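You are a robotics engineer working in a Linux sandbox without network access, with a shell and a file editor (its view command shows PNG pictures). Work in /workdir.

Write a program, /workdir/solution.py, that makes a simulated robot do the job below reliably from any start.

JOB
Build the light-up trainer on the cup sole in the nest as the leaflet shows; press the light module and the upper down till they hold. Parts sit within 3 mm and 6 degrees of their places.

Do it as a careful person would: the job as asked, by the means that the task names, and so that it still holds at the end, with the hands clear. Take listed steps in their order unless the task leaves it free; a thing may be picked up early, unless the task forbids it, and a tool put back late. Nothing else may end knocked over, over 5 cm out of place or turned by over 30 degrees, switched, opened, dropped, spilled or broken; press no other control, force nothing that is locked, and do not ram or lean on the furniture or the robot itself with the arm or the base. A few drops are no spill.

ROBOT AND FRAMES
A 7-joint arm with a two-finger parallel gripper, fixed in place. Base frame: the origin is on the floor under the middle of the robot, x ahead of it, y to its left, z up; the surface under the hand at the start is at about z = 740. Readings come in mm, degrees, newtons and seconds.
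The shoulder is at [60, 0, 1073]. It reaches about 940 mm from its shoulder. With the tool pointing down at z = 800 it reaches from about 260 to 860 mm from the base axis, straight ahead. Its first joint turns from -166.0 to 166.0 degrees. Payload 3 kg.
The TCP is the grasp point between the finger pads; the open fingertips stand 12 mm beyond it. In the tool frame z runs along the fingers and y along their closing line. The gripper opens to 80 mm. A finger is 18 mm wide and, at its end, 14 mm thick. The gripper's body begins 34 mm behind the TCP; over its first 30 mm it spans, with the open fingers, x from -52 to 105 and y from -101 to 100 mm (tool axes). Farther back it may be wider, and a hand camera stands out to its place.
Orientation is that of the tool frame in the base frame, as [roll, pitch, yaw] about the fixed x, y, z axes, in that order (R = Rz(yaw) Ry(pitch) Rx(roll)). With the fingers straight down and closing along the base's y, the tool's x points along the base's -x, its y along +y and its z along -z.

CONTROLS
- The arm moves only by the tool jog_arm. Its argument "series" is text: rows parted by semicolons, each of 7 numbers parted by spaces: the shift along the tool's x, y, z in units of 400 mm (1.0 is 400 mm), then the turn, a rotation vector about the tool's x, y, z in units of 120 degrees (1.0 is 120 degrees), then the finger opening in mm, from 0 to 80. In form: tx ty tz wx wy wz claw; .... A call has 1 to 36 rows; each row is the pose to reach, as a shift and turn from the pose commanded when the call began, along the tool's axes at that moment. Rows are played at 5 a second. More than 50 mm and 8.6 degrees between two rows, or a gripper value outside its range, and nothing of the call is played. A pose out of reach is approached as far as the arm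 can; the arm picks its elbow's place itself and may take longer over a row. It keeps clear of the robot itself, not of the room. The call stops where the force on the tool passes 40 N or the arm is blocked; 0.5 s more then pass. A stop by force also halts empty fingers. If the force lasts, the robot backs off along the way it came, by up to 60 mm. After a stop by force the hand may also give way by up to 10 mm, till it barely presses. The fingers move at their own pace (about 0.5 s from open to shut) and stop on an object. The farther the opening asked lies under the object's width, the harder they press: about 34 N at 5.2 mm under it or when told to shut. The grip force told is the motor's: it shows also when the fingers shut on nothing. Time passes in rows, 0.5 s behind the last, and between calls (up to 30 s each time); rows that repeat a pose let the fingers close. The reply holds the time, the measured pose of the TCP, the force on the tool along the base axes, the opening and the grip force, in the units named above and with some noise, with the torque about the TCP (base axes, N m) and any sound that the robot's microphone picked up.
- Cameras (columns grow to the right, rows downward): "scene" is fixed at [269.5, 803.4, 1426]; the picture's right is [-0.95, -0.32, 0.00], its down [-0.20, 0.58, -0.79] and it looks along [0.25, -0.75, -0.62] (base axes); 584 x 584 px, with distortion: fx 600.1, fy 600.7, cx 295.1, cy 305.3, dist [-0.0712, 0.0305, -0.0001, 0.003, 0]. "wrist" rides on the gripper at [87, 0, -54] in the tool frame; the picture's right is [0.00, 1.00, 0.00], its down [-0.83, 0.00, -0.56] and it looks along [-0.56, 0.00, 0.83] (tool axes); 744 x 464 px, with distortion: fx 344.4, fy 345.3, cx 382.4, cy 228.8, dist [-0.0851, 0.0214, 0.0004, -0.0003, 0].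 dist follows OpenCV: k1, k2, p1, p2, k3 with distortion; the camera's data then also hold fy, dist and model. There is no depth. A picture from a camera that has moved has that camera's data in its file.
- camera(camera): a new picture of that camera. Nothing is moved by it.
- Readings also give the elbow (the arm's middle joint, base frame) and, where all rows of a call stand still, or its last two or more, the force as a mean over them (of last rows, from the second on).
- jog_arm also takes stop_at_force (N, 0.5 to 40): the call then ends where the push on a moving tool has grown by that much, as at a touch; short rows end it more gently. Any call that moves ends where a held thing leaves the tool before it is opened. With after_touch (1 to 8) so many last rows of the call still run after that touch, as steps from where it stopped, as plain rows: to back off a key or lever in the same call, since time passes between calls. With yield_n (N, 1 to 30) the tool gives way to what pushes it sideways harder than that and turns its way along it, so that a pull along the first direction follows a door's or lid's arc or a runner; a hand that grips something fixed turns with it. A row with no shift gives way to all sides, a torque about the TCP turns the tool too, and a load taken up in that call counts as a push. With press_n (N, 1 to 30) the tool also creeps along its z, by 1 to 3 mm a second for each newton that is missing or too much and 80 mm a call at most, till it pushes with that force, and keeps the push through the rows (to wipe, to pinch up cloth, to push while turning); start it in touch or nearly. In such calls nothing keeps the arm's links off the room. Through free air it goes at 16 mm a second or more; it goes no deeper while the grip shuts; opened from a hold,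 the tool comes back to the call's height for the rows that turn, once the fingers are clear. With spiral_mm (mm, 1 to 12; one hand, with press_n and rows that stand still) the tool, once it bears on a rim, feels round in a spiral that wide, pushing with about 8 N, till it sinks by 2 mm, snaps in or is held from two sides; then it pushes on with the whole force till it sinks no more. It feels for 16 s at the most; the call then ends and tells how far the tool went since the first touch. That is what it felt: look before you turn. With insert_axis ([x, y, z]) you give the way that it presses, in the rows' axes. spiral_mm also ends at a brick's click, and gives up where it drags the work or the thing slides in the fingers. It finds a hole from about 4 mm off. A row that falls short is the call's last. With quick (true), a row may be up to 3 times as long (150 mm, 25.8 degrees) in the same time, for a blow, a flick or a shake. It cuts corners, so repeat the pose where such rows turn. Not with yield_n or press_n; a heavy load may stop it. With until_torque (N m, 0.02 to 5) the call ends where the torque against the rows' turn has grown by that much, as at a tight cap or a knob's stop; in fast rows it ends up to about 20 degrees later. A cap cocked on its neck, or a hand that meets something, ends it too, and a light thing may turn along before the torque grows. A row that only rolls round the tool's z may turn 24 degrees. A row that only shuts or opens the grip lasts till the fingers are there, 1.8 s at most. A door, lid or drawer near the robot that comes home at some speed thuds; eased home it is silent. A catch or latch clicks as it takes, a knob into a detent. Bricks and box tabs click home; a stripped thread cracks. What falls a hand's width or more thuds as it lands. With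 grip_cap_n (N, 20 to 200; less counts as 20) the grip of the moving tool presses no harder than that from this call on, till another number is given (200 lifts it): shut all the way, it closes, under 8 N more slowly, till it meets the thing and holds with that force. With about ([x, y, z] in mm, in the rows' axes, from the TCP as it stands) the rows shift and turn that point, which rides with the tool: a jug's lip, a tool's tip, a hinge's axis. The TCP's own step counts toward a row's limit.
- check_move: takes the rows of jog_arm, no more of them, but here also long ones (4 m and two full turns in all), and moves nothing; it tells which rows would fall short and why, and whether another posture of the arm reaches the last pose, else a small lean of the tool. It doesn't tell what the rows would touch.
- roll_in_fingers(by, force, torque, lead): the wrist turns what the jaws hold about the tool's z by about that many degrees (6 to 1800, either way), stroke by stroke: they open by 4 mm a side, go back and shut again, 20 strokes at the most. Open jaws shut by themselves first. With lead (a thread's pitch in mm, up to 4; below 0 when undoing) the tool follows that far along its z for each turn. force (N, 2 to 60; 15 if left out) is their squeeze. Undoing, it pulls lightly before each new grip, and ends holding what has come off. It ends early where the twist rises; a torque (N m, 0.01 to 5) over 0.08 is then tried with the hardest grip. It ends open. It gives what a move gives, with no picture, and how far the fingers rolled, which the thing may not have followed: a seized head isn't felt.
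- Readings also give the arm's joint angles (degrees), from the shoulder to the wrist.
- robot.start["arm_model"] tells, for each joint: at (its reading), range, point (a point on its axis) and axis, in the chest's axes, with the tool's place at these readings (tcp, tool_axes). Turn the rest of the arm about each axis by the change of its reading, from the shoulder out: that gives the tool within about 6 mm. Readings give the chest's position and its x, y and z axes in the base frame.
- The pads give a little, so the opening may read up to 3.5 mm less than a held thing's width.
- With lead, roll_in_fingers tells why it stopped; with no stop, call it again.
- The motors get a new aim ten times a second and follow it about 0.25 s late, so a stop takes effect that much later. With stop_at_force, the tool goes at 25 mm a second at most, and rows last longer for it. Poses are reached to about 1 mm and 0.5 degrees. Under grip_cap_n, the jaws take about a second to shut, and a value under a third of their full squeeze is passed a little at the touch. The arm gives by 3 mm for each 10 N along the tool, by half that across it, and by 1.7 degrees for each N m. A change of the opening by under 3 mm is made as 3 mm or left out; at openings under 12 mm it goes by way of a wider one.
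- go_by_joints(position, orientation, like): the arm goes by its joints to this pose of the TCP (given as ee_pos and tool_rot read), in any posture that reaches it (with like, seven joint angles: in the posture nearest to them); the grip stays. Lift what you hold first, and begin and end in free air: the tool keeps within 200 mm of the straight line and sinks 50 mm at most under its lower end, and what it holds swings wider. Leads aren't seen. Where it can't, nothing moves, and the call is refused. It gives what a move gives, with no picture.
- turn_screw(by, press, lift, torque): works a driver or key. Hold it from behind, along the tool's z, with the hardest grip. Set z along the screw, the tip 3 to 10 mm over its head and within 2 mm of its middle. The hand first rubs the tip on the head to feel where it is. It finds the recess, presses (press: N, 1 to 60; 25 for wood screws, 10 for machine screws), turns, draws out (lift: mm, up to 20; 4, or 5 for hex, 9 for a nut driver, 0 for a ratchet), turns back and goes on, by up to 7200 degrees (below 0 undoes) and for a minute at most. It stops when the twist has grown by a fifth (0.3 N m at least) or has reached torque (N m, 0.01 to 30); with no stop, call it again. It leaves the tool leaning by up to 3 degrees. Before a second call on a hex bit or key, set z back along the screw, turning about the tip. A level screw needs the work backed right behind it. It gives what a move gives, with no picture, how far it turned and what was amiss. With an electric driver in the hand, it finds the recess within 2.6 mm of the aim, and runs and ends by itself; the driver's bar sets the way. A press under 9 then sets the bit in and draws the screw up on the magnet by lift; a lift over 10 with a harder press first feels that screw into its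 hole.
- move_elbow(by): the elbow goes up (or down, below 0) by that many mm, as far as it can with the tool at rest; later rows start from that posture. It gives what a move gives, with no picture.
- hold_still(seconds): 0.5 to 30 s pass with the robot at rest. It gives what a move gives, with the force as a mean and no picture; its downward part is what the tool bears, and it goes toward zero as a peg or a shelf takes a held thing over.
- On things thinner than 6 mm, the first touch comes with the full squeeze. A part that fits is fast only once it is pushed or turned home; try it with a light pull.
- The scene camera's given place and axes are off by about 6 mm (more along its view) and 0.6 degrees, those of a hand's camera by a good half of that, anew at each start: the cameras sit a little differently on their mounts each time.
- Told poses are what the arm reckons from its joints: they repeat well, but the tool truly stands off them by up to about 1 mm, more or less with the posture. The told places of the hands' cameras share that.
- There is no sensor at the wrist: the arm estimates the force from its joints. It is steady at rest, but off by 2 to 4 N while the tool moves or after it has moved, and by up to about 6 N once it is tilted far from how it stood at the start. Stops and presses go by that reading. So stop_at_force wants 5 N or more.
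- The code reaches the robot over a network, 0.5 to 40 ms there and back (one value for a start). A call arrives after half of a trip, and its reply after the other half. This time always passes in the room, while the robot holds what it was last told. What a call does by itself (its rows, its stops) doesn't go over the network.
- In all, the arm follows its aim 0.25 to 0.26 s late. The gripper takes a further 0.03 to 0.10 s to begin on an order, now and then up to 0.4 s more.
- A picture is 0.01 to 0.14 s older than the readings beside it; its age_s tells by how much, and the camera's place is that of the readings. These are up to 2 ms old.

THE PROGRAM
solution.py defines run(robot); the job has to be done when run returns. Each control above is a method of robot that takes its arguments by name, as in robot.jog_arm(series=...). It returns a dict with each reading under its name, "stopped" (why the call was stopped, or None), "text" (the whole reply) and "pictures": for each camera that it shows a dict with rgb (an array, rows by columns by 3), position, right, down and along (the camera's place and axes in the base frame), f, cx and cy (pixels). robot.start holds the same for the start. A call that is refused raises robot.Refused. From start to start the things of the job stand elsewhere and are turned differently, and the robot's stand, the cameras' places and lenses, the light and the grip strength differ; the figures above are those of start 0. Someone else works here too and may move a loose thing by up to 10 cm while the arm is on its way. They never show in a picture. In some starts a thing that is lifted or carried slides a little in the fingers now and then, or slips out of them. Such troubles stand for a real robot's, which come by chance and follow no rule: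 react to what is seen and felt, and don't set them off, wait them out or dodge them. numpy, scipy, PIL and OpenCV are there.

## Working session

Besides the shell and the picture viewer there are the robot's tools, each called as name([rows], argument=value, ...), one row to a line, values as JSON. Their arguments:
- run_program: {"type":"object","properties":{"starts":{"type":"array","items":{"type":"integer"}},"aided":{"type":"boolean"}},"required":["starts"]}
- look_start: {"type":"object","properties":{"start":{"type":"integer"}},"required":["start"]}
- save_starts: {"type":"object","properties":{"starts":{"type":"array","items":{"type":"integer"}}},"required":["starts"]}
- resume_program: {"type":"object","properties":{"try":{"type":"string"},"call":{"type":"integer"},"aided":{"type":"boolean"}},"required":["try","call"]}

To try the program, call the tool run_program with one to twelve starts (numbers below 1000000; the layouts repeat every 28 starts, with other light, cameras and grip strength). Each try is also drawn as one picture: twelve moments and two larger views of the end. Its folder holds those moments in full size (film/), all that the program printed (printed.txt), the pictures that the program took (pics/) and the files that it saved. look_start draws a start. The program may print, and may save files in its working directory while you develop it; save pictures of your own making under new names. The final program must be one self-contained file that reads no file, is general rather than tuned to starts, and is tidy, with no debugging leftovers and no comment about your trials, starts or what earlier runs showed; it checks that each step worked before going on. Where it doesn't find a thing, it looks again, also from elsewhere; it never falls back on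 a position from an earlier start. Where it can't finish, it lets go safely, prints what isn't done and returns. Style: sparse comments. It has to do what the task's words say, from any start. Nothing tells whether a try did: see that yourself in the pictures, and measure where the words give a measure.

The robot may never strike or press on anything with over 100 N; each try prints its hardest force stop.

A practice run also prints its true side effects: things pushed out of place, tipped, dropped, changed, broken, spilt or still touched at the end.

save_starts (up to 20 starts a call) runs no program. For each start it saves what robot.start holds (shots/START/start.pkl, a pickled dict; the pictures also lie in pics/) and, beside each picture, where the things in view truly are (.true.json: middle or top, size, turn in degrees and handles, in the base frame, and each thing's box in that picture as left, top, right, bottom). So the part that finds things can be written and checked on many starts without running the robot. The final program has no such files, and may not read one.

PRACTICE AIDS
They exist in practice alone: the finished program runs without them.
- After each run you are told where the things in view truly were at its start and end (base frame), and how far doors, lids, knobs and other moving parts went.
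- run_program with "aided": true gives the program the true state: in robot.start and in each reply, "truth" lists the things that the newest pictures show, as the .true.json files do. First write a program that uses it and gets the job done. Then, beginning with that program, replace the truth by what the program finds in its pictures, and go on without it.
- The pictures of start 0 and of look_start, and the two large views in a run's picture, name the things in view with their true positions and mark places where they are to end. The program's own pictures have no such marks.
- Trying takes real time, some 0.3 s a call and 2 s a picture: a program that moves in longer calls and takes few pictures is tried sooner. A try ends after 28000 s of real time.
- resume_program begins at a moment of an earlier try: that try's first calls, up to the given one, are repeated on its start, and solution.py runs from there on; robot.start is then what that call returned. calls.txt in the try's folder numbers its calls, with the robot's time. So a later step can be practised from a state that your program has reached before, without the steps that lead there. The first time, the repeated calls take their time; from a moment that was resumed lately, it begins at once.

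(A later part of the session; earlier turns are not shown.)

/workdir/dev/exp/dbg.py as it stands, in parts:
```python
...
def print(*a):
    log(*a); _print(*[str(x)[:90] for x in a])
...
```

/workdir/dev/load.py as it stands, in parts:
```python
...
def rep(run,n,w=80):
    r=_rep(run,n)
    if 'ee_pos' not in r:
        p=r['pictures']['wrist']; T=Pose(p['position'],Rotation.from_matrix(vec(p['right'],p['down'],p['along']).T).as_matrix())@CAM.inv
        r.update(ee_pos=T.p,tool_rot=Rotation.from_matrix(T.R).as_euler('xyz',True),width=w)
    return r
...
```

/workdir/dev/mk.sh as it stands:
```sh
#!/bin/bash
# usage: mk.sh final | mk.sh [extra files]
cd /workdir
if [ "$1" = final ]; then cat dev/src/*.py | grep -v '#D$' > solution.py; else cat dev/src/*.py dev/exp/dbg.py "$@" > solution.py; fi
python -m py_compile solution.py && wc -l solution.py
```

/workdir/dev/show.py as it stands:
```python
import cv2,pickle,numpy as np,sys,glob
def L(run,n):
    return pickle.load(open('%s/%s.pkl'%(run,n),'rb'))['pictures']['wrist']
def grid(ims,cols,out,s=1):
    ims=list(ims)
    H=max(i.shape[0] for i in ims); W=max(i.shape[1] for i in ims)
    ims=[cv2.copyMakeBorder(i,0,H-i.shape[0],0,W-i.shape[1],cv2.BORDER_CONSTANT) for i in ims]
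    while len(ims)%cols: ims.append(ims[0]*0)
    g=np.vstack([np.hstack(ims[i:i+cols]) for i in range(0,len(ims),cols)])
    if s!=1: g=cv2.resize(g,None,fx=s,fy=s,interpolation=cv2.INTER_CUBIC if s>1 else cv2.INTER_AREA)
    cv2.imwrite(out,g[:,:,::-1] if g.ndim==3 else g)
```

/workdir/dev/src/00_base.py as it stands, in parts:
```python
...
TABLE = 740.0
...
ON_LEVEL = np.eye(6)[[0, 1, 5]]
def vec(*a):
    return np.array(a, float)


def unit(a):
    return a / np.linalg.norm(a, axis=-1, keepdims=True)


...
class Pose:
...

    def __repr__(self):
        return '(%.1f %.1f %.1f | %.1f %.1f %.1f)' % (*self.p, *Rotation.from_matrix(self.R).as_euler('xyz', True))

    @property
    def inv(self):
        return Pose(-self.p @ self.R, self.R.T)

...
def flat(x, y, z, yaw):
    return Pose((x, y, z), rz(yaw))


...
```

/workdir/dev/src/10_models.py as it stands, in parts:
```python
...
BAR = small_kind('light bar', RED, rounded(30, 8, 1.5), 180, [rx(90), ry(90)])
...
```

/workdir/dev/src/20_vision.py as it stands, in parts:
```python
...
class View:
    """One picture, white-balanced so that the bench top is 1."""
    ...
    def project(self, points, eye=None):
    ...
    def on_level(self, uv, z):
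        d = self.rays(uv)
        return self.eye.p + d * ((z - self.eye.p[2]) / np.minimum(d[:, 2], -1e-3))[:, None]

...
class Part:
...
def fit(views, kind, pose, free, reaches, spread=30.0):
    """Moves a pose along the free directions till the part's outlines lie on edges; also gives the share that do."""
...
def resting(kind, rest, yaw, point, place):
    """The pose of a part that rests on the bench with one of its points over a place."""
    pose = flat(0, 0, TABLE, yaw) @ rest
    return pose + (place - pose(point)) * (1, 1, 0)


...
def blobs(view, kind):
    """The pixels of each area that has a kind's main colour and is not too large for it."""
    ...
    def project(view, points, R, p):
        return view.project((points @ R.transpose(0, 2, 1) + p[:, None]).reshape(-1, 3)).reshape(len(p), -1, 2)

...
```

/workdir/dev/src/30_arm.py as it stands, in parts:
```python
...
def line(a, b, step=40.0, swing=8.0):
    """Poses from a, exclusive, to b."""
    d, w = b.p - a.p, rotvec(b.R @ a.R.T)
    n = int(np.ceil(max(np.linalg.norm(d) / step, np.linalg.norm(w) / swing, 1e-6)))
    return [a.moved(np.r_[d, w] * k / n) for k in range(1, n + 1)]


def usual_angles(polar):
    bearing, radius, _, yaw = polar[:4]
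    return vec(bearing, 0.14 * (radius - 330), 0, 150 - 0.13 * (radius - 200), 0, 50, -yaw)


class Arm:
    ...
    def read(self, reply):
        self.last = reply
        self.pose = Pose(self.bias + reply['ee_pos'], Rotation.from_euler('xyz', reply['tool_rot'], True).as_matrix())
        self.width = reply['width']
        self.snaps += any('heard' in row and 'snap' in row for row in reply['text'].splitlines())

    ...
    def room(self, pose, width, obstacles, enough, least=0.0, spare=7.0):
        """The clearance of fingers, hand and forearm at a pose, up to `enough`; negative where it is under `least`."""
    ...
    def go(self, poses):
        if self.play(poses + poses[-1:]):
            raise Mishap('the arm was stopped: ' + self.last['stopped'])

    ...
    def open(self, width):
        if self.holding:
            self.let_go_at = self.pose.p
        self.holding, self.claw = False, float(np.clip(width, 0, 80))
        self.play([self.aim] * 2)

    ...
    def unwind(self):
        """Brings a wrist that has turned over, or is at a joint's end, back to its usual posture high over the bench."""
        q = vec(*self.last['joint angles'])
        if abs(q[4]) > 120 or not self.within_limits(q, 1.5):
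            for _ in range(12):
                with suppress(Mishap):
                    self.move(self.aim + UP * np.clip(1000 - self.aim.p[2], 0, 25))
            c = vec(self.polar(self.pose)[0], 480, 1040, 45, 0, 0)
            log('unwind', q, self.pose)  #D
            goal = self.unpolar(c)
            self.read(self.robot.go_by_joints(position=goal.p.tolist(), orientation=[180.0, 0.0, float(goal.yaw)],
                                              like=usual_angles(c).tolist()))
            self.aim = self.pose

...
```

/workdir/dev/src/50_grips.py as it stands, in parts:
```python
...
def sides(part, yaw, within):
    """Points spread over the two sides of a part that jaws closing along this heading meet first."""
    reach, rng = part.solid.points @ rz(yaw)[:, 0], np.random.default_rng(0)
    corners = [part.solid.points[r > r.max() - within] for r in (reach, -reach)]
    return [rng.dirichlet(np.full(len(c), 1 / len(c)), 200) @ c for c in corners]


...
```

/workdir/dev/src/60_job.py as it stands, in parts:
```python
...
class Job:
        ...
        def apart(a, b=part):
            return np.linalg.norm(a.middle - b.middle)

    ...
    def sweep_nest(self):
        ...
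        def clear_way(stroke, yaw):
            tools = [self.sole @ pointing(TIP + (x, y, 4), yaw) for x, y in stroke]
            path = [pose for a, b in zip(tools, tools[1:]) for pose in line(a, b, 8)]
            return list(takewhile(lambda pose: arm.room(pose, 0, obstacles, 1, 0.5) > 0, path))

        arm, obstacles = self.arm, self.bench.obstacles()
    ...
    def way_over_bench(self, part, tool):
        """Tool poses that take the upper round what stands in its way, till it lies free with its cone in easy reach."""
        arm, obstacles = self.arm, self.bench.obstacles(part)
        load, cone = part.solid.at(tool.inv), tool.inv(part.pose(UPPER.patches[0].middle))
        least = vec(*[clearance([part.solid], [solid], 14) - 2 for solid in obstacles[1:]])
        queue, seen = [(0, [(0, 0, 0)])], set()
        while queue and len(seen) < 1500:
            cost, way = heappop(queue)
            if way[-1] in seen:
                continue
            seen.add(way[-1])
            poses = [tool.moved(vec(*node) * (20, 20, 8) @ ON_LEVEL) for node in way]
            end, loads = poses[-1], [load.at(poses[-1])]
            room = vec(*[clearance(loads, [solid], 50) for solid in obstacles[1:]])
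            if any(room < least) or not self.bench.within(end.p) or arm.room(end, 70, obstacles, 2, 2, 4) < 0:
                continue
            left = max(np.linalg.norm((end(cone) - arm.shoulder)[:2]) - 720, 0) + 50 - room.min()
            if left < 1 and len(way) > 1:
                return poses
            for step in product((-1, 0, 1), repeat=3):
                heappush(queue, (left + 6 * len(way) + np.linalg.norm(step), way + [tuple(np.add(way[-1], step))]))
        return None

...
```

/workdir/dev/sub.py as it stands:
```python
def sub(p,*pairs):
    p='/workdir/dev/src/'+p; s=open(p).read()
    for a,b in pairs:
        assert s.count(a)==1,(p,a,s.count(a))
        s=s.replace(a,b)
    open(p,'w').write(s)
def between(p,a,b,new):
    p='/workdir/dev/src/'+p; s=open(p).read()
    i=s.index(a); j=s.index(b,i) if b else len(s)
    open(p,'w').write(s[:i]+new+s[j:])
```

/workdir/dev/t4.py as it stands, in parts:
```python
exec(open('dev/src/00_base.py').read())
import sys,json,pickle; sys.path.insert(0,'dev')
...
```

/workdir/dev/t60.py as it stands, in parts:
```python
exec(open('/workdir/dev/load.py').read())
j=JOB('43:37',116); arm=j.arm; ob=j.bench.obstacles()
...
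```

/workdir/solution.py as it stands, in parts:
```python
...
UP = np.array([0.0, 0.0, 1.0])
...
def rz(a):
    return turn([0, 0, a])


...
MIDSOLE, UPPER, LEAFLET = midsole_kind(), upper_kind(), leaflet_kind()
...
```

```bash
cd /workdir; cat > dev/e.py <<'EOF'
exec(open('/workdir/dev/sub.py').read())
sub('30_arm.py',
('''        """Brings a wrist that has turned over, or is at a joint's end, back to its usual posture high over the bench."""''',
'''        """Brings an arm that has turned over, or is at a joint's end, back to its usual posture, high up."""'''),
("if abs(q[4]) > 120 or not","if abs(q[2]) > 90 or abs(q[4]) > 120 or not"))
sub('00_base.py',("""    def __repr__(self):
        return '(%.1f %.1f %.1f | %.1f %.1f %.1f)' % (*self.p, *Rotation.from_matrix(self.R).as_euler('xyz', True))

""",""))
EOF
python dev/e.py
cat >> dev/exp/dbg.py <<'EOF'
Pose.__repr__ = lambda self: '(%.1f %.1f %.1f | %.1f %.1f %.1f)' % (*self.p, *Rotation.from_matrix(self.R).as_euler('xyz', True))
EOF
cat >> dev/load.py <<'EOF'
Pose.__repr__ = lambda self: '(%.1f %.1f %.1f | %.1f %.1f %.1f)' % (*self.p, *Rotation.from_matrix(self.R).as_euler('xyz', True))
EOF
dev/mk.sh final; awk 'length>120{print FILENAME":"FNR": "length": "$0}' solution.py; python -m pyflakes solution.py 2>&1 | head; grep -n -B3 '^# -----' solution.py | cut -c1-80; dev/mk.sh
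```

```text
1812 solution.py
solution.py:712: 123:     poses = [resting(LEAFLET, Pose(), rough.yaw + off, cone.middle, view.on_level(blob.mean(0), TABLE + cone.middle[2])[0])
solution.py:1209: 125:     faces, width = sides(part, yaw, 1 + min(cost / 30, 3 if part.on_bench else 5)), np.ptp(part.solid.points @ rz(yaw)[:, 0])
solution.py:1361: 122:             best = min([p for p in found if p.kind is kind and p.score > 0.68 and apart(p) < 40], key=apart, default=best)
solution.py:1465: 121:         """The held part's pose in the tool's frame, free to sink and to swing between the pads; and how well it fits."""
solution.py:1512: 122:                     yield (0 if part.on_bench else cost - 10 * room + chance * self.rng.random()), grip, attitude, opening
solution.py:1559: 122:                     return arm.go([pose for a, b in zip(way, way[1:]) for pose in line(a, b, 12, 4)] + [way[-1] - 5 * UP])
solution.py:1565: 121:         """Tool poses that take the upper round what stands in its way, till it lies free with its cone in easy reach."""
solution.py:1659: 122:         """Lowers the held part from `start` over its seat, feeling round while it stands on an edge; gives its height."""
python3.13: No module named pyflakes
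11-from scipy.spatial import ConvexHull
12-from scipy.spatial.transform import Rotation
13-
14:# ---------------------------------------------------------------- geometry
--
173-    return enough
174-
175-
176:# ---------------------------------------------------------------- the kit
--
309-    return [(piece + (0, width / 2, 0)) * (1, side, 1) for piece in (pad, sh
310-
311-
312:# ---------------------------------------------------------------- pictures
--
445-    return x
446-
447-
448:# ---------------------------------------------------------------- the nest 
--
537-    return sole.moved(x @ ON_LEVEL) if np.median(abs(misfit(x))) < 0.5 else 
538-
539-
540:# ---------------------------------------------------------------- parts
--
809-    return max([p for p in parts if p.score > 0.55 and allowed(p.middle)], k
810-
811-
812:# ---------------------------------------------------------------- the arm
--
1031-            self.aim = self.pose
1032-
1033-
1034:# ---------------------------------------------------------------- the benc
--
1120-        return free
1121-
1122-
1123:# ---------------------------------------------------------------- grips
--
1221-            if tilt(turned) < tilt(R) - abs(swing) + 3:
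1222-                moves.append((grip, turned, price + 5 * (90 - abs(swing))))
1223-    return moves
1224:# ---------------------------------------------------------------- the job
1879 solution.py
```

run_program(starts=[101,102,103,104,105,106], aided=true)

```text
start 101: the program ran to its end; ended at 753 s after 517 calls; force stops 0; side effects: none; picture: runs/046_start101/film.png
truly, at the start (base frame, mm): heel pod middle [495.0, 660.0, 747.0], turned 136.0 degrees; heel pod middle [319.0, 543.0, 747.0], turned 121.0 degrees; heel pod middle [554.0, 465.0, 747.0], turned -132.0 degrees; forefoot pod middle [462.0, 724.0, 747.0], turned -173.0 degrees; forefoot pod middle [600.0, 262.0, 747.0], turned 84.0 degrees; light bar middle [207.0, 536.0, 747.0], turned -91.0 degrees; light bar middle [566.0, 565.0, 747.0], turned -179.0 degrees; arch support middle [732.0, 320.0, 747.0], turned 110.0 degrees; toe pad middle [425.0, 406.0, 748.0], turned 148.0 degrees; midsole middle [62.0, 679.0, 744.0], turned -82.0 degrees; light module middle [501.0, 277.0, 747.0], turned -86.0 degrees; lasted upper middle [306.0, 794.0, 774.0], turned 6.0 degrees
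truly, at the end (base frame, mm): lasted upper middle [399.0, 607.0, 836.0], turned -45.0 degrees; cup sole middle [399.0, 607.0, 766.0], turned -45.0 degrees; leaflet middle [623.0, 828.0, 873.0], turned -44.0 degrees
Trouble: the part left the fingers
solution.py:1369: UserWarning: Gimbal lock detected. Setting third angle to zero since it is not possible to uniquely determine all angles.
  log('examine', kind.name, [(p.pose, round(p.score, 2)) for p in found if p.kind is kind])  #D
The trainer is built.

start 102: the program ran to its end; ended at 913 s after 628 calls; force stops 0; side effects: none; picture: runs/046_start102/film.png
truly, at the start (base frame, mm): heel pod middle [791.0, -394.0, 747.0], turned -51.0 degrees; heel pod middle [743.0, -14.0, 747.0], turned -66.0 degrees; heel pod middle [729.0, -95.0, 747.0], turned -48.0 degrees; forefoot pod middle [677.0, -285.0, 747.0], turned 65.0 degrees; forefoot pod middle [536.0, -234.0, 747.0], turned -7.0 degrees; light bar middle [644.0, -192.0, 747.0], turned 162.0 degrees; light bar middle [768.0, -295.0, 747.0], turned -69.0 degrees; arch support middle [548.0, -468.0, 747.0], turned 66.0 degrees; toe pad middle [656.0, -392.0, 748.0], turned 5.0 degrees; midsole middle [510.0, 276.0, 744.0], turned 42.0 degrees; light module middle [347.0, -158.0, 747.0], turned 40.0 degrees; lasted upper middle [739.0, 372.0, 774.0], turned -125.0 degrees; cup sole middle [611.0, -3.0, 766.0], turned -90.0 degrees
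truly, at the end (base frame, mm): lasted upper middle [611.0, -3.0, 836.0], turned -90.0 degrees; cup sole middle [611.0, -4.0, 766.0], turned -90.0 degrees; leaflet middle [927.0, -16.0, 873.0], turned -89.0 degrees
Trouble: the part left the fingers
Trouble: the part left the fingers
The trainer is built.

start 103: the program ran to its end; ended at 855 s after 571 calls; force stops 0; side effects: none; picture: runs/046_start103/film.png
truly, at the start (base frame, mm): heel pod middle [505.0, -28.0, 747.0], turned -51.0 degrees; heel pod middle [681.0, -244.0, 747.0], turned 142.0 degrees; heel pod middle [344.0, -97.0, 747.0], turned 57.0 degrees; forefoot pod middle [629.0, -71.0, 747.0], turned -92.0 degrees; forefoot pod middle [709.0, -1.0, 747.0], turned -35.0 degrees; light bar middle [582.0, -200.0, 747.0], turned -150.0 degrees; light bar middle [543.0, -116.0, 747.0], turned -150.0 degrees; arch support middle [708.0, 99.0, 747.0], turned 10.0 degrees; toe pad middle [758.0, -205.0, 748.0], turned 33.0 degrees; midsole middle [445.0, 323.0, 744.0], turned -20.0 degrees; light module middle [816.0, -168.0, 747.0], turned 10.0 degrees; lasted upper middle [787.0, 445.0, 774.0], turned 84.0 degrees; cup sole middle [611.0, 97.0, 766.0], turned -90.0 degrees
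truly, at the end (base frame, mm): lasted upper middle [611.0, 97.0, 836.0], turned -90.0 degrees; cup sole middle [611.0, 96.0, 766.0], turned -90.0 degrees; leaflet middle [919.0, 96.0, 873.0], turned -93.0 degrees
solution.py:1369: UserWarning: Gimbal lock detected. Setting third angle to zero since it is not possible to uniquely determine all angles.
  log('examine', kind.name, [(p.pose, round(p.score, 2)) for p in found if p.kind is kind])  #D
The trainer is built.

start 104: the program ran to its end; ended at 759 s after 493 calls; force stops 0; side effects: none; picture: runs/046_start104/film.png
truly, at the start (base frame, mm): heel pod middle [269.0, 399.0, 747.0], turned -4.0 degrees; heel pod middle [688.0, 471.0, 747.0], turned -84.0 degrees; heel pod middle [345.0, 293.0, 747.0], turned -5.0 degrees; forefoot pod middle [576.0, 304.0, 747.0], turned -137.0 degrees; forefoot pod middle [399.0, 310.0, 747.0], turned 149.0 degrees; light bar middle [776.0, 494.0, 747.0], turned 171.0 degrees; light bar middle [620.0, 507.0, 747.0], turned -170.0 degrees; arch support middle [698.0, 184.0, 747.0], turned -78.0 degrees; toe pad middle [513.0, 620.0, 748.0], turned -167.0 degrees; midsole middle [46.0, 612.0, 744.0], turned 62.0 degrees; light module middle [616.0, 423.0, 747.0], turned -170.0 degrees; lasted upper middle [229.0, 827.0, 774.0], turned -61.0 degrees
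truly, at the end (base frame, mm): lasted upper middle [434.0, 500.0, 836.0], turned -45.0 degrees; cup sole middle [434.0, 500.0, 766.0], turned -45.0 degrees; leaflet middle [657.0, 727.0, 873.0], turned -45.0 degrees
Trouble: the light bar is not where it was seen
The trainer is built.

start 105: the program ran to its end; ended at 1096 s after 730 calls; force stops 0; side effects: none; picture: runs/046_start105/film.png
truly, at the start (base frame, mm): heel pod middle [414.0, 308.0, 747.0], turned 34.0 degrees; heel pod middle [616.0, 382.0, 747.0], turned 66.0 degrees; heel pod middle [526.0, 527.0, 747.0], turned 13.0 degrees; forefoot pod middle [651.0, 503.0, 747.0], turned 9.0 degrees; forefoot pod middle [447.0, 611.0, 747.0], turned -87.0 degrees; light bar middle [504.0, 578.0, 747.0], turned 146.0 degrees; light bar middle [634.0, 274.0, 747.0], turned -169.0 degrees; arch support middle [690.0, 423.0, 747.0], turned 77.0 degrees; toe pad middle [576.0, 449.0, 748.0], turned 15.0 degrees; midsole middle [161.0, 662.0, 744.0], turned -42.0 degrees; light module middle [582.0, 297.0, 747.0], turned 179.0 degrees; lasted upper middle [281.0, 825.0, 774.0], turned 149.0 degrees; cup sole middle [399.0, 535.0, 766.0], turned -45.0 degrees
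truly, at the end (base frame, mm): lasted upper middle [399.0, 536.0, 836.0], turned -45.0 degrees; cup sole middle [399.0, 535.0, 766.0], turned -45.0 degrees; leaflet middle [621.0, 763.0, 873.0], turned -45.0 degrees
Trouble: the part left the fingers
Trouble: the part left the fingers
Trouble: the part left the fingers
The trainer is built.

start 106: the program ran to its end; ended at 725 s after 491 calls; force stops 0; side effects: none; picture: runs/046_start106/film.png
truly, at the start (base frame, mm): heel pod middle [664.0, -316.0, 747.0], turned -116.0 degrees; heel pod middle [558.0, -117.0, 747.0], turned 145.0 degrees; heel pod middle [701.0, -264.0, 747.0], turned 89.0 degrees; forefoot pod middle [436.0, -162.0, 747.0], turned 157.0 degrees; forefoot pod middle [738.0, -22.0, 747.0], turned -81.0 degrees; light bar middle [473.0, 157.0, 747.0], turned -73.0 degrees; light bar middle [830.0, -331.0, 747.0], turned 66.0 degrees; arch support middle [474.0, -262.0, 747.0], turned 68.0 degrees; toe pad middle [561.0, -221.0, 748.0], turned 12.0 degrees; midsole middle [380.0, 314.0, 744.0], turned -90.0 degrees; light module middle [484.0, -379.0, 747.0], turned 24.0 degrees; lasted upper middle [687.0, 448.0, 774.0], turned -66.0 degrees; cup sole middle [611.0, 47.0, 766.0], turned -90.0 degrees
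truly, at the end (base frame, mm): lasted upper middle [610.0, 48.0, 836.0], turned -90.0 degrees; cup sole middle [610.0, 47.0, 766.0], turned -90.0 degrees; leaflet middle [920.0, -12.0, 873.0], turned -93.0 degrees
The trainer is built.
```

```bash
cd /workdir; cat > dev/t62.py <<'EOF'
exec(open('/workdir/dev/load.py').read())
import re
got={}
for dd in sorted(glob.glob('/workdir/runs/04[0136]_*')):
    for f in glob.glob(dd+'/p*.pkl'):
        r=pickle.load(open(f,'rb'))
        if not r.get('truth'): continue
        eye=vec(*r['pictures']['wrist']['position'])
        for t in r['truth']:
            if t['name'] in('heel pod','forefoot pod','light bar','arch support','toe pad','light module') and t['centre'][2]<750 and (t['tilt']>170 or t['tilt']<5):
                d=np.linalg.norm(eye-t['centre'])
                k=(t['name'],t['tilt']>170)
                if d>105 and (k not in got or d<got[k][0]): got[k]=(d,f,t)
ims=[]
for k in sorted(got):
    d,f,t=got[k]; r=pickle.load(open(f,'rb')); v=View(r,'wrist',Pose(*r['mount'])); u=v.project(vec(*t['centre']))[0]
    im=cv2.getRectSubPix(r['pictures']['wrist']['rgb'],(160,160),tuple(map(float,u))); im=cv2.resize(im,None,fx=2,fy=2,interpolation=cv2.INTER_CUBIC)
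    cv2.putText(im,'%s %s'%(k[0],'FLIPPED' if k[1] else 'up'),(4,16),0,0.55,(255,0,0),1); ims.append(im); print(k,round(d),f)
while len(ims)%4: ims.append(ims[0]*0)
cv2.imwrite('/workdir/dev/a.png',np.vstack([np.hstack(ims[i:i+4]) for i in range(0,len(ims),4)])[...,::-1])
EOF
python dev/t62.py
```

```text
('arch support', False) 106 /workdir/runs/041_start27/p53.pkl
('forefoot pod', False) 105 /workdir/runs/041_start22/p83.pkl
('forefoot pod', True) 110 /workdir/runs/040_start17/p141.pkl
('heel pod', False) 105 /workdir/runs/043_start50/p18.pkl
('heel pod', True) 105 /workdir/runs/043_start37/p43.pkl
('light bar', False) 106 /workdir/runs/041_start22/p62.pkl
('light bar', True) 108 /workdir/runs/043_start50/p88.pkl
('light module', False) 105 /workdir/runs/041_start18/p49.pkl
('toe pad', False) 107 /workdir/runs/041_start26/p94.pkl
```

View /workdir/dev/a.png

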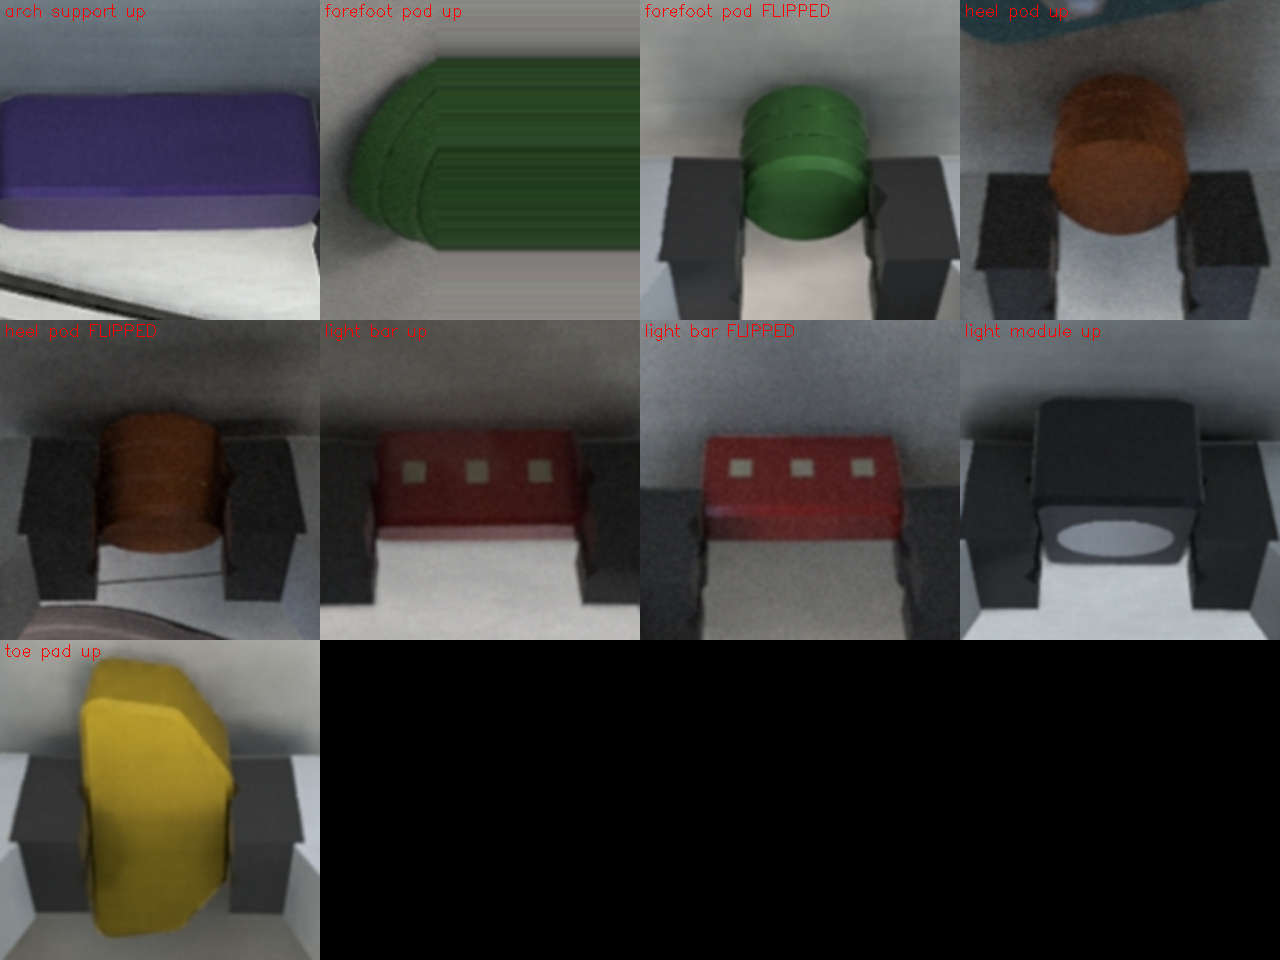

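```bash
cd /workdir; cat > dev/t63.py <<'EOF'
exec(open('/workdir/dev/load.py').read())
out={1:[],-1:[]}
for dd in sorted(glob.glob('/workdir/runs/046_*')):
    for f in sorted(glob.glob(dd+'/p*.pkl')):
        r=pickle.load(open(f,'rb'))
        if not r.get('truth') or not np.any(r['mount'][0]): continue
        eye=vec(*r['pictures']['wrist']['position'])
        for t in r['truth']:
            if t['name']=='light bar' and t['centre'][2]<750 and t['tilt']<3:
                P=flat(*t['centre'][:2],TABLE,t['yaw']); e=P.inv(eye)
                if np.linalg.norm(e)<150 and abs(unit(e)[1])>0.4:
                    v=View(r,'wrist',Pose(*r['mount'])); s=int(np.sign(e[1]))
                    P,_=fit([v],BAR,P,ON_LEVEL,(5,3,2))
                    x,z=np.meshgrid(np.arange(-18,18,0.15),np.arange(18,-3,-0.15))
                    uv=np.float32(v.project(P(np.c_[x.ravel(),np.full(x.size,4.0*s),z.ravel()]))).reshape(*x.shape,2)
                    im=cv2.remap(r['pictures']['wrist']['rgb'],uv,None,cv2.INTER_LINEAR)
                    im[int(10.5/0.15),::6]=(0,255,0); cv2.putText(im,'side %d'%s,(2,14),0,0.5,(255,255,0),1); out[s].append(im)
print({k:len(v) for k,v in out.items()})
n=min(5,*map(len,out.values()))
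cv2.imwrite('/workdir/dev/a.png',np.vstack([np.hstack(v[::max(1,len(v)//n)][:n]) for v in out.values()])[...,::-1])
EOF
python dev/t63.py
```

```text
{1: 17, -1: 15}
```

View /workdir/dev/a.png

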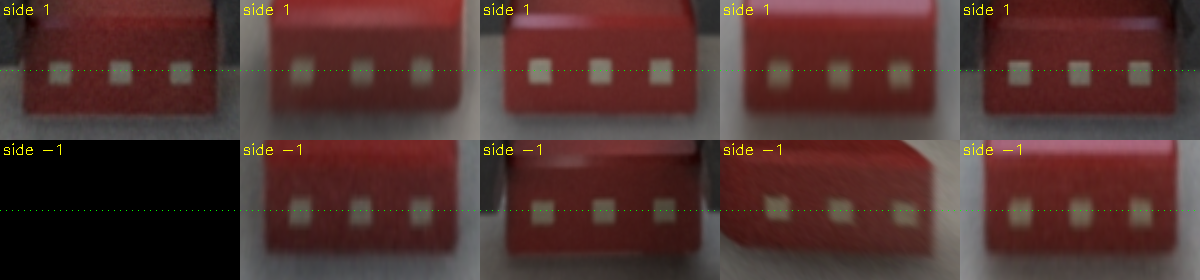

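```bash
cd /workdir; cat > dev/e.py <<'EOF'
exec(open('/workdir/dev/sub.py').read())
sub('20_vision.py',
("""    poses = [resting(LEAFLET, Pose(), rough.yaw + off, cone.middle, view.on_level(blob.mean(0), TABLE + cone.middle[2])[0])
             for blob, cone, off in product(blobs(view, LEAFLET), LEAFLET.patches[:3], range(-20, 21, 2))]
""","""    poses = []
    for blob, cone in product(blobs(view, LEAFLET), LEAFLET.patches[:3]):
        place = view.on_level(blob.mean(0), TABLE + cone.middle[2])[0]
        poses += [resting(LEAFLET, Pose(), rough.yaw + off, cone.middle, place) for off in range(-20, 21, 2)]
"""))
sub('50_grips.py',
("""    faces, width = sides(part, yaw, 1 + min(cost / 30, 3 if part.on_bench else 5)), np.ptp(part.solid.points @ rz(yaw)[:, 0])
""","""    faces = sides(part, yaw, 1 + min(cost / 30, 3 if part.on_bench else 5))
    width = np.ptp(part.solid.points @ rz(yaw)[:, 0])
"""))
s=open('/workdir/dev/src/50_grips.py').read().rstrip('\n')+'\n\n\n'; open('/workdir/dev/src/50_grips.py','w').write(s)
sub('60_job.py',
("""            best = min([p for p in found if p.kind is kind and p.score > 0.68 and apart(p) < 40], key=apart, default=best)
""","""            found = [p for p in found if p.kind is kind and p.score > 0.68 and apart(p) < 40]
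            best = min(found, key=apart, default=best)
"""),
('''"""The held part's pose in the tool's frame, free to sink and to swing between the pads; and how well it fits."""''',
'''"""The held part's pose in the tool's frame, free to sink and swing between the pads; and how well it fits."""'''),
("""                    yield (0 if part.on_bench else cost - 10 * room + chance * self.rng.random()), grip, attitude, opening
""","""                    rank = 0 if part.on_bench else cost - 10 * room + chance * self.rng.random()
                    yield rank, grip, attitude, opening
"""),
("""                try:
                    return arm.go([pose for a, b in zip(way, way[1:]) for pose in line(a, b, 12, 4)] + [way[-1] - 5 * UP])
""","""                try:
                    return arm.go(through(way, 12, 4) + [way[-1] - 5 * UP])
"""),
("""            path = [pose for a, b in zip(tools, tools[1:]) for pose in line(a, b, 8)]
            return list(takewhile(lambda pose: arm.room(pose, 0, obstacles, 1, 0.5) > 0, path))
""","""            return list(takewhile(lambda pose: arm.room(pose, 0, obstacles, 1, 0.5) > 0, through(tools, 8)))
"""),
('''"""Tool poses that take the upper round what stands in its way, till it lies free with its cone in easy reach."""''',
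'''"""Tool poses that take the upper round what is in its way, till it lies free with its cone in easy reach."""'''),
('''"""Lowers the held part from `start` over its seat, feeling round while it stands on an edge; gives its height."""''',
'''"""Lowers the held part from `start` over its seat, feeling round while it is on an edge; gives its height."""'''),
)
sub('30_arm.py',("""def usual_angles(polar):""","""def through(stops, step, swing=8.0):
    return [pose for a, b in zip(stops, stops[1:]) for pose in line(a, b, step, swing)]


def usual_angles(polar):"""))
EOF
python dev/e.py; dev/mk.sh final; awk 'length>120{print FILENAME":"FNR": "length": "$0}' solution.py
cat > dev/lint.py <<'EOF'
import ast,collections
src=open('/workdir/solution.py').read(); T=ast.parse(src)
loads=collections.Counter(n.id for n in ast.walk(T) if isinstance(n,ast.Name) and isinstance(n.ctx,ast.Load))
attrs=collections.Counter(n.attr for n in ast.walk(T) if isinstance(n,ast.Attribute) and isinstance(n.ctx,ast.Load))
import builtins
defined=set(dir(builtins))
for n in ast.walk(T):
    if isinstance(n,(ast.FunctionDef,ast.ClassDef)):
        defined.add(n.name)
        if not loads[n.name] and not attrs[n.name] and not n.name.startswith('__'): print('unused def',n.name)
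    if isinstance(n,ast.Name) and isinstance(n.ctx,ast.Store): defined.add(n.id)
    if isinstance(n,ast.arg): defined.add(n.arg)
    if isinstance(n,ast.ExceptHandler) and n.name: defined.add(n.name)
    if isinstance(n,(ast.Import,ast.ImportFrom)):
        for a in n.names:
            defined.add(a.asname or a.name)
            if not loads[a.asname or a.name]: print('unused import',a.name)
    if isinstance(n,ast.Attribute) and isinstance(n.ctx,ast.Store) and not attrs[n.attr]: print('unused attr',n.attr)
for k in loads:
    if k not in defined: print('undefined',k)
for n in T.body:
    if isinstance(n,ast.Assign):
        for m in ast.walk(n):
            if isinstance(m,ast.Name) and isinstance(m.ctx,ast.Store) and not loads[m.id]: print('unused global',m.id)
for f in ast.walk(T):
    if isinstance(f,ast.FunctionDef):
        L={n.id for n in ast.walk(f) if isinstance(n,ast.Name) and isinstance(n.ctx,ast.Load)}
        S={n.id for n in ast.walk(f) if isinstance(n,ast.Name) and isinstance(n.ctx,ast.Store)}|{a.arg for a in f.args.args}
        for k in S-L-{'_','self'}: print('unused local',f.name,k)
EOF
python dev/lint.py; grep -n 'log(\|truth\|#D\|open(.*[rw]b' solution.py | head
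```

```text
1822 solution.py
unused def run
unused attr pic
unused local resting kind
unused local way_over_bench cost
```

```bash
cd /workdir; grep -n 'resting(' dev/src/*.py | cut -c1-170; grep -n '\.pic\b' dev/src/*.py dev/*.py | cut -c1-120 | head -5
```

```text
dev/src/20_vision.py:315:def resting(kind, rest, yaw, point, place):
dev/src/20_vision.py:335:        poses = [resting(kind, rest, yaw, kind.middle, place) for yaw in range(0, span, 10)]
dev/src/20_vision.py:355:        tries += [resting(kind, rest, yaw, anchor, place) for yaw in range(0, 360, 8)]
dev/src/20_vision.py:405:        poses += [resting(LEAFLET, Pose(), rough.yaw + off, cone.middle, place) for off in range(-20, 21, 2)]
dev/src/60_job.py:268:            poses = [resting(kind, rest, yaw, kind.middle, spot) for yaw in range(0, 360, 30)]
dev/src/60_job.py:290:        self.bench.loose.append(Part(kind, resting(kind, rest, pose.yaw, kind.middle, pose(kind.middle))))
dev/src/20_vision.py:29:        self.pic = pic = reply['pictures'][camera]
dev/ba.py:8:        s.pic=p; s.p0=np.array(p['position'],float)
dev/ba.py:16:        k1,k2,p1,p2,k3=s.pic['dist']; r=x*x+y*y
dev/ba.py:17:        f=s.pic['f']; fy=s.pic['fy']; cx=s.pic['cx']; cy=s.pic['cy']
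dev/load.py:27:    im=v.pic['rgb'].copy() if im is None else im
```

```bash
cd /workdir; sed -i 's/resting(kind, /resting(/; s/resting(LEAFLET, /resting(/' dev/src/*.py; cat > dev/e.py <<'EOF'
exec(open('/workdir/dev/sub.py').read())
sub('20_vision.py',("        self.pic = pic = reply['pictures'][camera]\n","        pic = reply['pictures'][camera]\n        self.pic = pic  #D\n"))
sub('60_job.py',("            cost, way = heappop(queue)\n","            _, way = heappop(queue)\n"))
EOF
python dev/e.py; dev/mk.sh final; python dev/lint.py; grep -n 'resting(' solution.py | cut -c1-140; cp solution.py dev/final_v1.py
```

```text
1822 solution.py
unused def run
625:def resting(rest, yaw, point, place):
645:        poses = [resting(rest, yaw, kind.middle, place) for yaw in range(0, span, 10)]
665:        tries += [resting(rest, yaw, anchor, place) for yaw in range(0, 360, 8)]
715:        poses += [resting(Pose(), rough.yaw + off, cone.middle, place) for off in range(-20, 21, 2)]
1490:            poses = [resting(rest, yaw, kind.middle, spot) for yaw in range(0, 360, 30)]
1512:        self.bench.loose.append(Part(kind, resting(rest, pose.yaw, kind.middle, pose(kind.middle))))
```

run_program(starts=[200,201,202,203,204,205,206,207,208,209,210,211])

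```text
start 200: the program ran to its end; ended at 776 s after 531 calls; force stops 0; side effects: none; picture: runs/047_start200/film.png
truly, at the start (base frame, mm): heel pod middle [264.0, 656.0, 747.0], turned 64.0 degrees; heel pod middle [431.0, 628.0, 747.0], turned 8.0 degrees; heel pod middle [267.0, 407.0, 747.0], turned 119.0 degrees; forefoot pod middle [213.0, 490.0, 747.0], turned -166.0 degrees; forefoot pod middle [239.0, 537.0, 747.0], turned -94.0 degrees; light bar middle [202.0, 779.0, 747.0], turned -16.0 degrees; light bar middle [84.0, 695.0, 747.0], turned -116.0 degrees; arch support middle [340.0, 650.0, 747.0], turned 33.0 degrees; toe pad middle [-43.0, 753.0, 748.0], turned -106.0 degrees; midsole middle [40.0, 433.0, 744.0], turned -12.0 degrees; light module middle [315.0, 379.0, 747.0], turned 20.0 degrees; lasted upper middle [-335.0, 560.0, 774.0], turned -151.0 degrees; cup sole middle [54.0, 611.0, 766.0], turned 0.0 degrees
truly, at the end (base frame, mm): lasted upper middle [54.0, 611.0, 836.0], turned -1.0 degrees; cup sole middle [54.0, 611.0, 766.0], turned 0.0 degrees; leaflet middle [48.0, 915.0, 873.0], turned 3.0 degrees
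Trouble: the heel pod is not where it was seen
The trainer is built.

start 201: the program ran to its end; ended at 744 s after 515 calls; force stops 0; side effects: none; picture: runs/047_start201/film.png
truly, at the start (base frame, mm): heel pod middle [323.0, -265.0, 747.0], turned 163.0 degrees; heel pod middle [573.0, -458.0, 747.0], turned 50.0 degrees; heel pod middle [418.0, -301.0, 747.0], turned 129.0 degrees; forefoot pod middle [365.0, -344.0, 747.0], turned -127.0 degrees; forefoot pod middle [326.0, -486.0, 747.0], turned 40.0 degrees; light bar middle [490.0, -526.0, 747.0], turned -145.0 degrees; light bar middle [312.0, -321.0, 747.0], turned 175.0 degrees; arch support middle [366.0, -766.0, 747.0], turned 131.0 degrees; toe pad middle [358.0, -587.0, 748.0], turned 73.0 degrees; midsole middle [693.0, -106.0, 744.0], turned 63.0 degrees; light module middle [431.0, -613.0, 747.0], turned 4.0 degrees; lasted upper middle [875.0, -332.0, 774.0], turned 142.0 degrees; cup sole middle [465.0, -399.0, 766.0], turned -135.0 degrees
truly, at the end (base frame, mm): lasted upper middle [465.0, -399.0, 836.0], turned -135.0 degrees; cup sole middle [465.0, -399.0, 766.0], turned -135.0 degrees; leaflet middle [682.0, -596.0, 873.0], turned -133.0 degrees
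Trouble: the toe pad is not where it was seen
The trainer is built.

start 202: the program ran to its end; ended at 816 s after 522 calls; force stops 1, the hardest at 40 N; side effects: none; picture: runs/047_start202/film.png
truly, at the start (base frame, mm): heel pod middle [463.0, 185.0, 747.0], turned -92.0 degrees; heel pod middle [675.0, 314.0, 747.0], turned -18.0 degrees; heel pod middle [467.0, 426.0, 747.0], turned -52.0 degrees; forefoot pod middle [532.0, 382.0, 747.0], turned -61.0 degrees; forefoot pod middle [507.0, 587.0, 747.0], turned 70.0 degrees; light bar middle [477.0, 268.0, 747.0], turned 62.0 degrees; light bar middle [232.0, 577.0, 747.0], turned 141.0 degrees; arch support middle [543.0, 453.0, 747.0], turned 68.0 degrees; toe pad middle [463.0, 644.0, 748.0], turned 170.0 degrees; midsole middle [133.0, 612.0, 744.0], turned 55.0 degrees; light module middle [575.0, 301.0, 747.0], turned 13.0 degrees; lasted upper middle [332.0, 783.0, 771.0], turned 141.0 degrees
truly, at the end (base frame, mm): lasted upper middle [364.0, 571.0, 836.0], turned -45.0 degrees; cup sole middle [364.0, 571.0, 766.0], turned -45.0 degrees; leaflet middle [553.0, 819.0, 873.0], turned -48.0 degrees
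Trouble: the heel pod is not where it was seen
The trainer is built.

start 203: the program ran to its end; ended at 760 s after 514 calls; force stops 0; side effects: none; picture: runs/047_start203/film.png
truly, at the start (base frame, mm): heel pod middle [598.0, 463.0, 747.0], turned -68.0 degrees; heel pod middle [658.0, 281.0, 747.0], turned -157.0 degrees; heel pod middle [861.0, 263.0, 747.0], turned 144.0 degrees; forefoot pod middle [551.0, 228.0, 747.0], turned 53.0 degrees; forefoot pod middle [691.0, 413.0, 747.0], turned -86.0 degrees; light bar middle [460.0, 121.0, 747.0], turned 123.0 degrees; light bar middle [725.0, 444.0, 747.0], turned 143.0 degrees; arch support middle [675.0, 190.0, 747.0], turned -105.0 degrees; toe pad middle [812.0, 308.0, 748.0], turned -53.0 degrees; midsole middle [295.0, 364.0, 744.0], turned 98.0 degrees; light module middle [639.0, 94.0, 747.0], turned 78.0 degrees; lasted upper middle [340.0, 733.0, 774.0], turned -1.0 degrees; cup sole middle [540.0, 394.0, 766.0], turned -45.0 degrees
truly, at the end (base frame, mm): lasted upper middle [540.0, 395.0, 836.0], turned -45.0 degrees; cup sole middle [540.0, 395.0, 766.0], turned -45.0 degrees; leaflet middle [756.0, 624.0, 873.0], turned -45.0 degrees
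The trainer is built.

start 204: the program ran to its end; ended at 812 s after 534 calls; force stops 0; side effects: none; picture: runs/047_start204/film.png
truly, at the start (base frame, mm): heel pod middle [704.0, -218.0, 747.0], turned -78.0 degrees; heel pod middle [736.0, -116.0, 747.0], turned -48.0 degrees; heel pod middle [830.0, -250.0, 747.0], turned -150.0 degrees; forefoot pod middle [467.0, 4.0, 747.0], turned -2.0 degrees; forefoot pod middle [548.0, -21.0, 747.0], turned 159.0 degrees; light bar middle [500.0, -189.0, 747.0], turned 157.0 degrees; light bar middle [811.0, 187.0, 747.0], turned 172.0 degrees; arch support middle [616.0, 43.0, 747.0], turned 81.0 degrees; toe pad middle [857.0, 162.0, 748.0], turned 169.0 degrees; midsole middle [497.0, 298.0, 744.0], turned -25.0 degrees; light module middle [669.0, -82.0, 747.0], turned 53.0 degrees; lasted upper middle [815.0, 393.0, 774.0], turned 72.0 degrees; side ring middle [649.0, -510.0, 750.0], turned -92.0 degrees
truly, at the end (base frame, mm): lasted upper middle [711.0, 97.0, 836.0], turned -90.0 degrees; cup sole middle [711.0, 97.0, 766.0], turned -90.0 degrees; leaflet middle [1020.0, 132.0, 873.0], turned -92.0 degrees
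The trainer is built.

start 205: the program ran to its end; ended at 738 s after 495 calls; force stops 0; side effects: none; picture: runs/047_start205/film.png
truly, at the start (base frame, mm): heel pod middle [619.0, 46.0, 747.0], turned -65.0 degrees; heel pod middle [627.0, -72.0, 747.0], turned -149.0 degrees; heel pod middle [608.0, -344.0, 747.0], turned -4.0 degrees; forefoot pod middle [539.0, -275.0, 747.0], turned 35.0 degrees; forefoot pod middle [859.0, -115.0, 747.0], turned 109.0 degrees; light bar middle [810.0, -180.0, 747.0], turned -8.0 degrees; light bar middle [573.0, -190.0, 747.0], turned -11.0 degrees; arch support middle [703.0, -264.0, 747.0], turned 164.0 degrees; toe pad middle [767.0, -240.0, 748.0], turned 131.0 degrees; midsole middle [551.0, 220.0, 744.0], turned -7.0 degrees; light module middle [771.0, -314.0, 747.0], turned 56.0 degrees; lasted upper middle [790.0, 248.0, 774.0], turned -97.0 degrees; cup sole middle [711.0, -3.0, 766.0], turned -90.0 degrees
truly, at the end (base frame, mm): lasted upper middle [711.0, -3.0, 836.0], turned -90.0 degrees; cup sole middle [711.0, -3.0, 766.0], turned -90.0 degrees; leaflet middle [1018.0, 55.0, 873.0], turned -87.0 degrees
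The trainer is built.

start 206: the program ran to its end; ended at 913 s after 598 calls; force stops 0; side effects: none; picture: runs/047_start206/film.png
truly, at the start (base frame, mm): heel pod middle [700.0, -80.0, 747.0], turned -62.0 degrees; heel pod middle [435.0, 141.0, 747.0], turned -46.0 degrees; heel pod middle [626.0, -226.0, 747.0], turned -38.0 degrees; forefoot pod middle [502.0, 67.0, 747.0], turned -161.0 degrees; forefoot pod middle [443.0, -98.0, 747.0], turned 96.0 degrees; light bar middle [706.0, -137.0, 747.0], turned 32.0 degrees; light bar middle [559.0, -81.0, 747.0], turned -73.0 degrees; arch support middle [703.0, -20.0, 747.0], turned -77.0 degrees; toe pad middle [642.0, -137.0, 748.0], turned -169.0 degrees; midsole middle [454.0, 307.0, 744.0], turned -4.0 degrees; light module middle [515.0, -265.0, 747.0], turned -163.0 degrees; lasted upper middle [716.0, 415.0, 774.0], turned -95.0 degrees; cup sole middle [611.0, 97.0, 766.0], turned -90.0 degrees
truly, at the end (base frame, mm): lasted upper middle [610.0, 98.0, 836.0], turned -90.0 degrees; cup sole middle [610.0, 97.0, 766.0], turned -90.0 degrees; leaflet middle [917.0, 58.0, 873.0], turned -86.0 degrees
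Trouble: the part left the fingers
Trouble: the light bar does not sit right
Trouble: the light bar could not be taken where it lay
Trouble: the light bar could not be taken where it lay
Trouble: the forefoot pod is not where it was seen
The trainer is built.

start 207: the program ran to its end; ended at 691 s after 482 calls; force stops 1, the hardest at 40 N; side effects: none; picture: runs/047_start207/film.png
truly, at the start (base frame, mm): heel pod middle [720.0, 134.0, 747.0], turned 16.0 degrees; heel pod middle [494.0, 317.0, 747.0], turned -148.0 degrees; heel pod middle [618.0, 500.0, 747.0], turned -136.0 degrees; forefoot pod middle [681.0, 219.0, 747.0], turned -99.0 degrees; forefoot pod middle [556.0, 43.0, 747.0], turned -151.0 degrees; light bar middle [508.0, 206.0, 747.0], turned 135.0 degrees; light bar middle [429.0, 386.0, 747.0], turned 146.0 degrees; arch support middle [709.0, 431.0, 747.0], turned -14.0 degrees; toe pad middle [710.0, 352.0, 748.0], turned 40.0 degrees; midsole middle [198.0, 476.0, 744.0], turned 82.0 degrees; light module middle [643.0, 277.0, 747.0], turned 8.0 degrees; lasted upper middle [413.0, 684.0, 774.0], turned 120.0 degrees; cup sole middle [505.0, 429.0, 766.0], turned -45.0 degrees
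truly, at the end (base frame, mm): lasted upper middle [505.0, 430.0, 836.0], turned -45.0 degrees; cup sole middle [505.0, 430.0, 766.0], turned -45.0 degrees; leaflet middle [727.0, 657.0, 873.0], turned -45.0 degrees
The trainer is built.

start 208: the program ran to its end; ended at 898 s after 611 calls; force stops 0; side effects: none; picture: runs/047_start208/film.png
truly, at the start (base frame, mm): heel pod middle [724.0, 400.0, 747.0], turned -161.0 degrees; heel pod middle [542.0, 322.0, 747.0], turned 105.0 degrees; heel pod middle [844.0, 252.0, 747.0], turned -118.0 degrees; forefoot pod middle [577.0, 564.0, 747.0], turned 104.0 degrees; forefoot pod middle [586.0, 95.0, 747.0], turned -163.0 degrees; light bar middle [686.0, 276.0, 747.0], turned -78.0 degrees; light bar middle [781.0, 354.0, 747.0], turned 25.0 degrees; arch support middle [899.0, 276.0, 747.0], turned -83.0 degrees; toe pad middle [657.0, 490.0, 748.0], turned -42.0 degrees; midsole middle [288.0, 610.0, 744.0], turned 152.0 degrees; light module middle [583.0, 238.0, 747.0], turned -110.0 degrees; lasted upper middle [391.0, 809.0, 774.0], turned 37.0 degrees; cup sole middle [540.0, 465.0, 766.0], turned -45.0 degrees
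truly, at the end (base frame, mm): lasted upper middle [540.0, 465.0, 836.0], turned -45.0 degrees; cup sole middle [540.0, 465.0, 766.0], turned -45.0 degrees; leaflet middle [757.0, 652.0, 873.0], turned -46.0 degrees
Trouble: the heel pod is not where it was seen
Trouble: the part left the fingers
The trainer is built.

start 209: the program ran to its end; ended at 823 s after 548 calls; force stops 0; side effects: none; picture: runs/047_start209/film.png
truly, at the start (base frame, mm): heel pod middle [635.0, 557.0, 747.0], turned -25.0 degrees; heel pod middle [375.0, 383.0, 747.0], turned -47.0 degrees; heel pod middle [734.0, 472.0, 747.0], turned 85.0 degrees; forefoot pod middle [359.0, 444.0, 747.0], turned -53.0 degrees; forefoot pod middle [553.0, 139.0, 747.0], turned -98.0 degrees; light bar middle [544.0, 528.0, 747.0], turned 152.0 degrees; light bar middle [648.0, 439.0, 747.0], turned 77.0 degrees; arch support middle [725.0, 328.0, 747.0], turned 45.0 degrees; toe pad middle [497.0, 566.0, 748.0], turned 164.0 degrees; midsole middle [94.0, 751.0, 744.0], turned -47.0 degrees; light module middle [622.0, 360.0, 747.0], turned 66.0 degrees; lasted upper middle [273.0, 803.0, 774.0], turned -30.0 degrees
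truly, at the end (base frame, mm): lasted upper middle [398.0, 536.0, 836.0], turned -45.0 degrees; cup sole middle [399.0, 536.0, 766.0], turned -45.0 degrees; leaflet middle [621.0, 760.0, 873.0], turned -45.0 degrees
The trainer is built.

start 210: the program ran to its end; ended at 781 s after 534 calls; force stops 0; side effects: none; picture: runs/047_start210/film.png
truly, at the start (base frame, mm): heel pod middle [691.0, 559.0, 747.0], turned -30.0 degrees; heel pod middle [575.0, 235.0, 747.0], turned -90.0 degrees; heel pod middle [475.0, 628.0, 747.0], turned 138.0 degrees; forefoot pod middle [140.0, 652.0, 747.0], turned -81.0 degrees; forefoot pod middle [615.0, 409.0, 747.0], turned -18.0 degrees; light bar middle [464.0, 676.0, 747.0], turned -31.0 degrees; light bar middle [625.0, 357.0, 747.0], turned -77.0 degrees; arch support middle [449.0, 355.0, 747.0], turned 37.0 degrees; toe pad middle [586.0, 560.0, 748.0], turned 97.0 degrees; midsole middle [-5.0, 684.0, 744.0], turned 12.0 degrees; light module middle [299.0, 381.0, 747.0], turned 115.0 degrees; lasted upper middle [165.0, 875.0, 774.0], turned 144.0 degrees; side ring middle [714.0, 133.0, 750.0], turned -47.0 degrees
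truly, at the end (base frame, mm): lasted upper middle [328.0, 606.0, 836.0], turned -45.0 degrees; cup sole middle [328.0, 606.0, 766.0], turned -45.0 degrees; leaflet middle [493.0, 840.0, 873.0], turned -49.0 degrees
The trainer is built.

start 211: the program ran to its end; ended at 894 s after 600 calls; force stops 0; side effects: none; picture: runs/047_start211/film.png
truly, at the start (base frame, mm): heel pod middle [332.0, 533.0, 747.0], turned -163.0 degrees; heel pod middle [885.0, 294.0, 747.0], turned -24.0 degrees; heel pod middle [766.0, 385.0, 747.0], turned 166.0 degrees; forefoot pod middle [297.0, 440.0, 747.0], turned -38.0 degrees; forefoot pod middle [519.0, 544.0, 747.0], turned -74.0 degrees; light bar middle [643.0, 232.0, 747.0], turned 39.0 degrees; light bar middle [597.0, 271.0, 747.0], turned 69.0 degrees; arch support middle [818.0, 315.0, 747.0], turned -174.0 degrees; toe pad middle [737.0, 267.0, 748.0], turned 36.0 degrees; midsole middle [147.0, 486.0, 744.0], turned 98.0 degrees; light module middle [643.0, 41.0, 747.0], turned 25.0 degrees; lasted upper middle [321.0, 787.0, 774.0], turned 49.0 degrees; cup sole middle [505.0, 429.0, 766.0], turned -45.0 degrees
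truly, at the end (base frame, mm): lasted upper middle [505.0, 430.0, 836.0], turned -45.0 degrees; cup sole middle [505.0, 430.0, 766.0], turned -45.0 degrees; leaflet middle [712.0, 662.0, 873.0], turned -42.0 degrees
The trainer is built.
```

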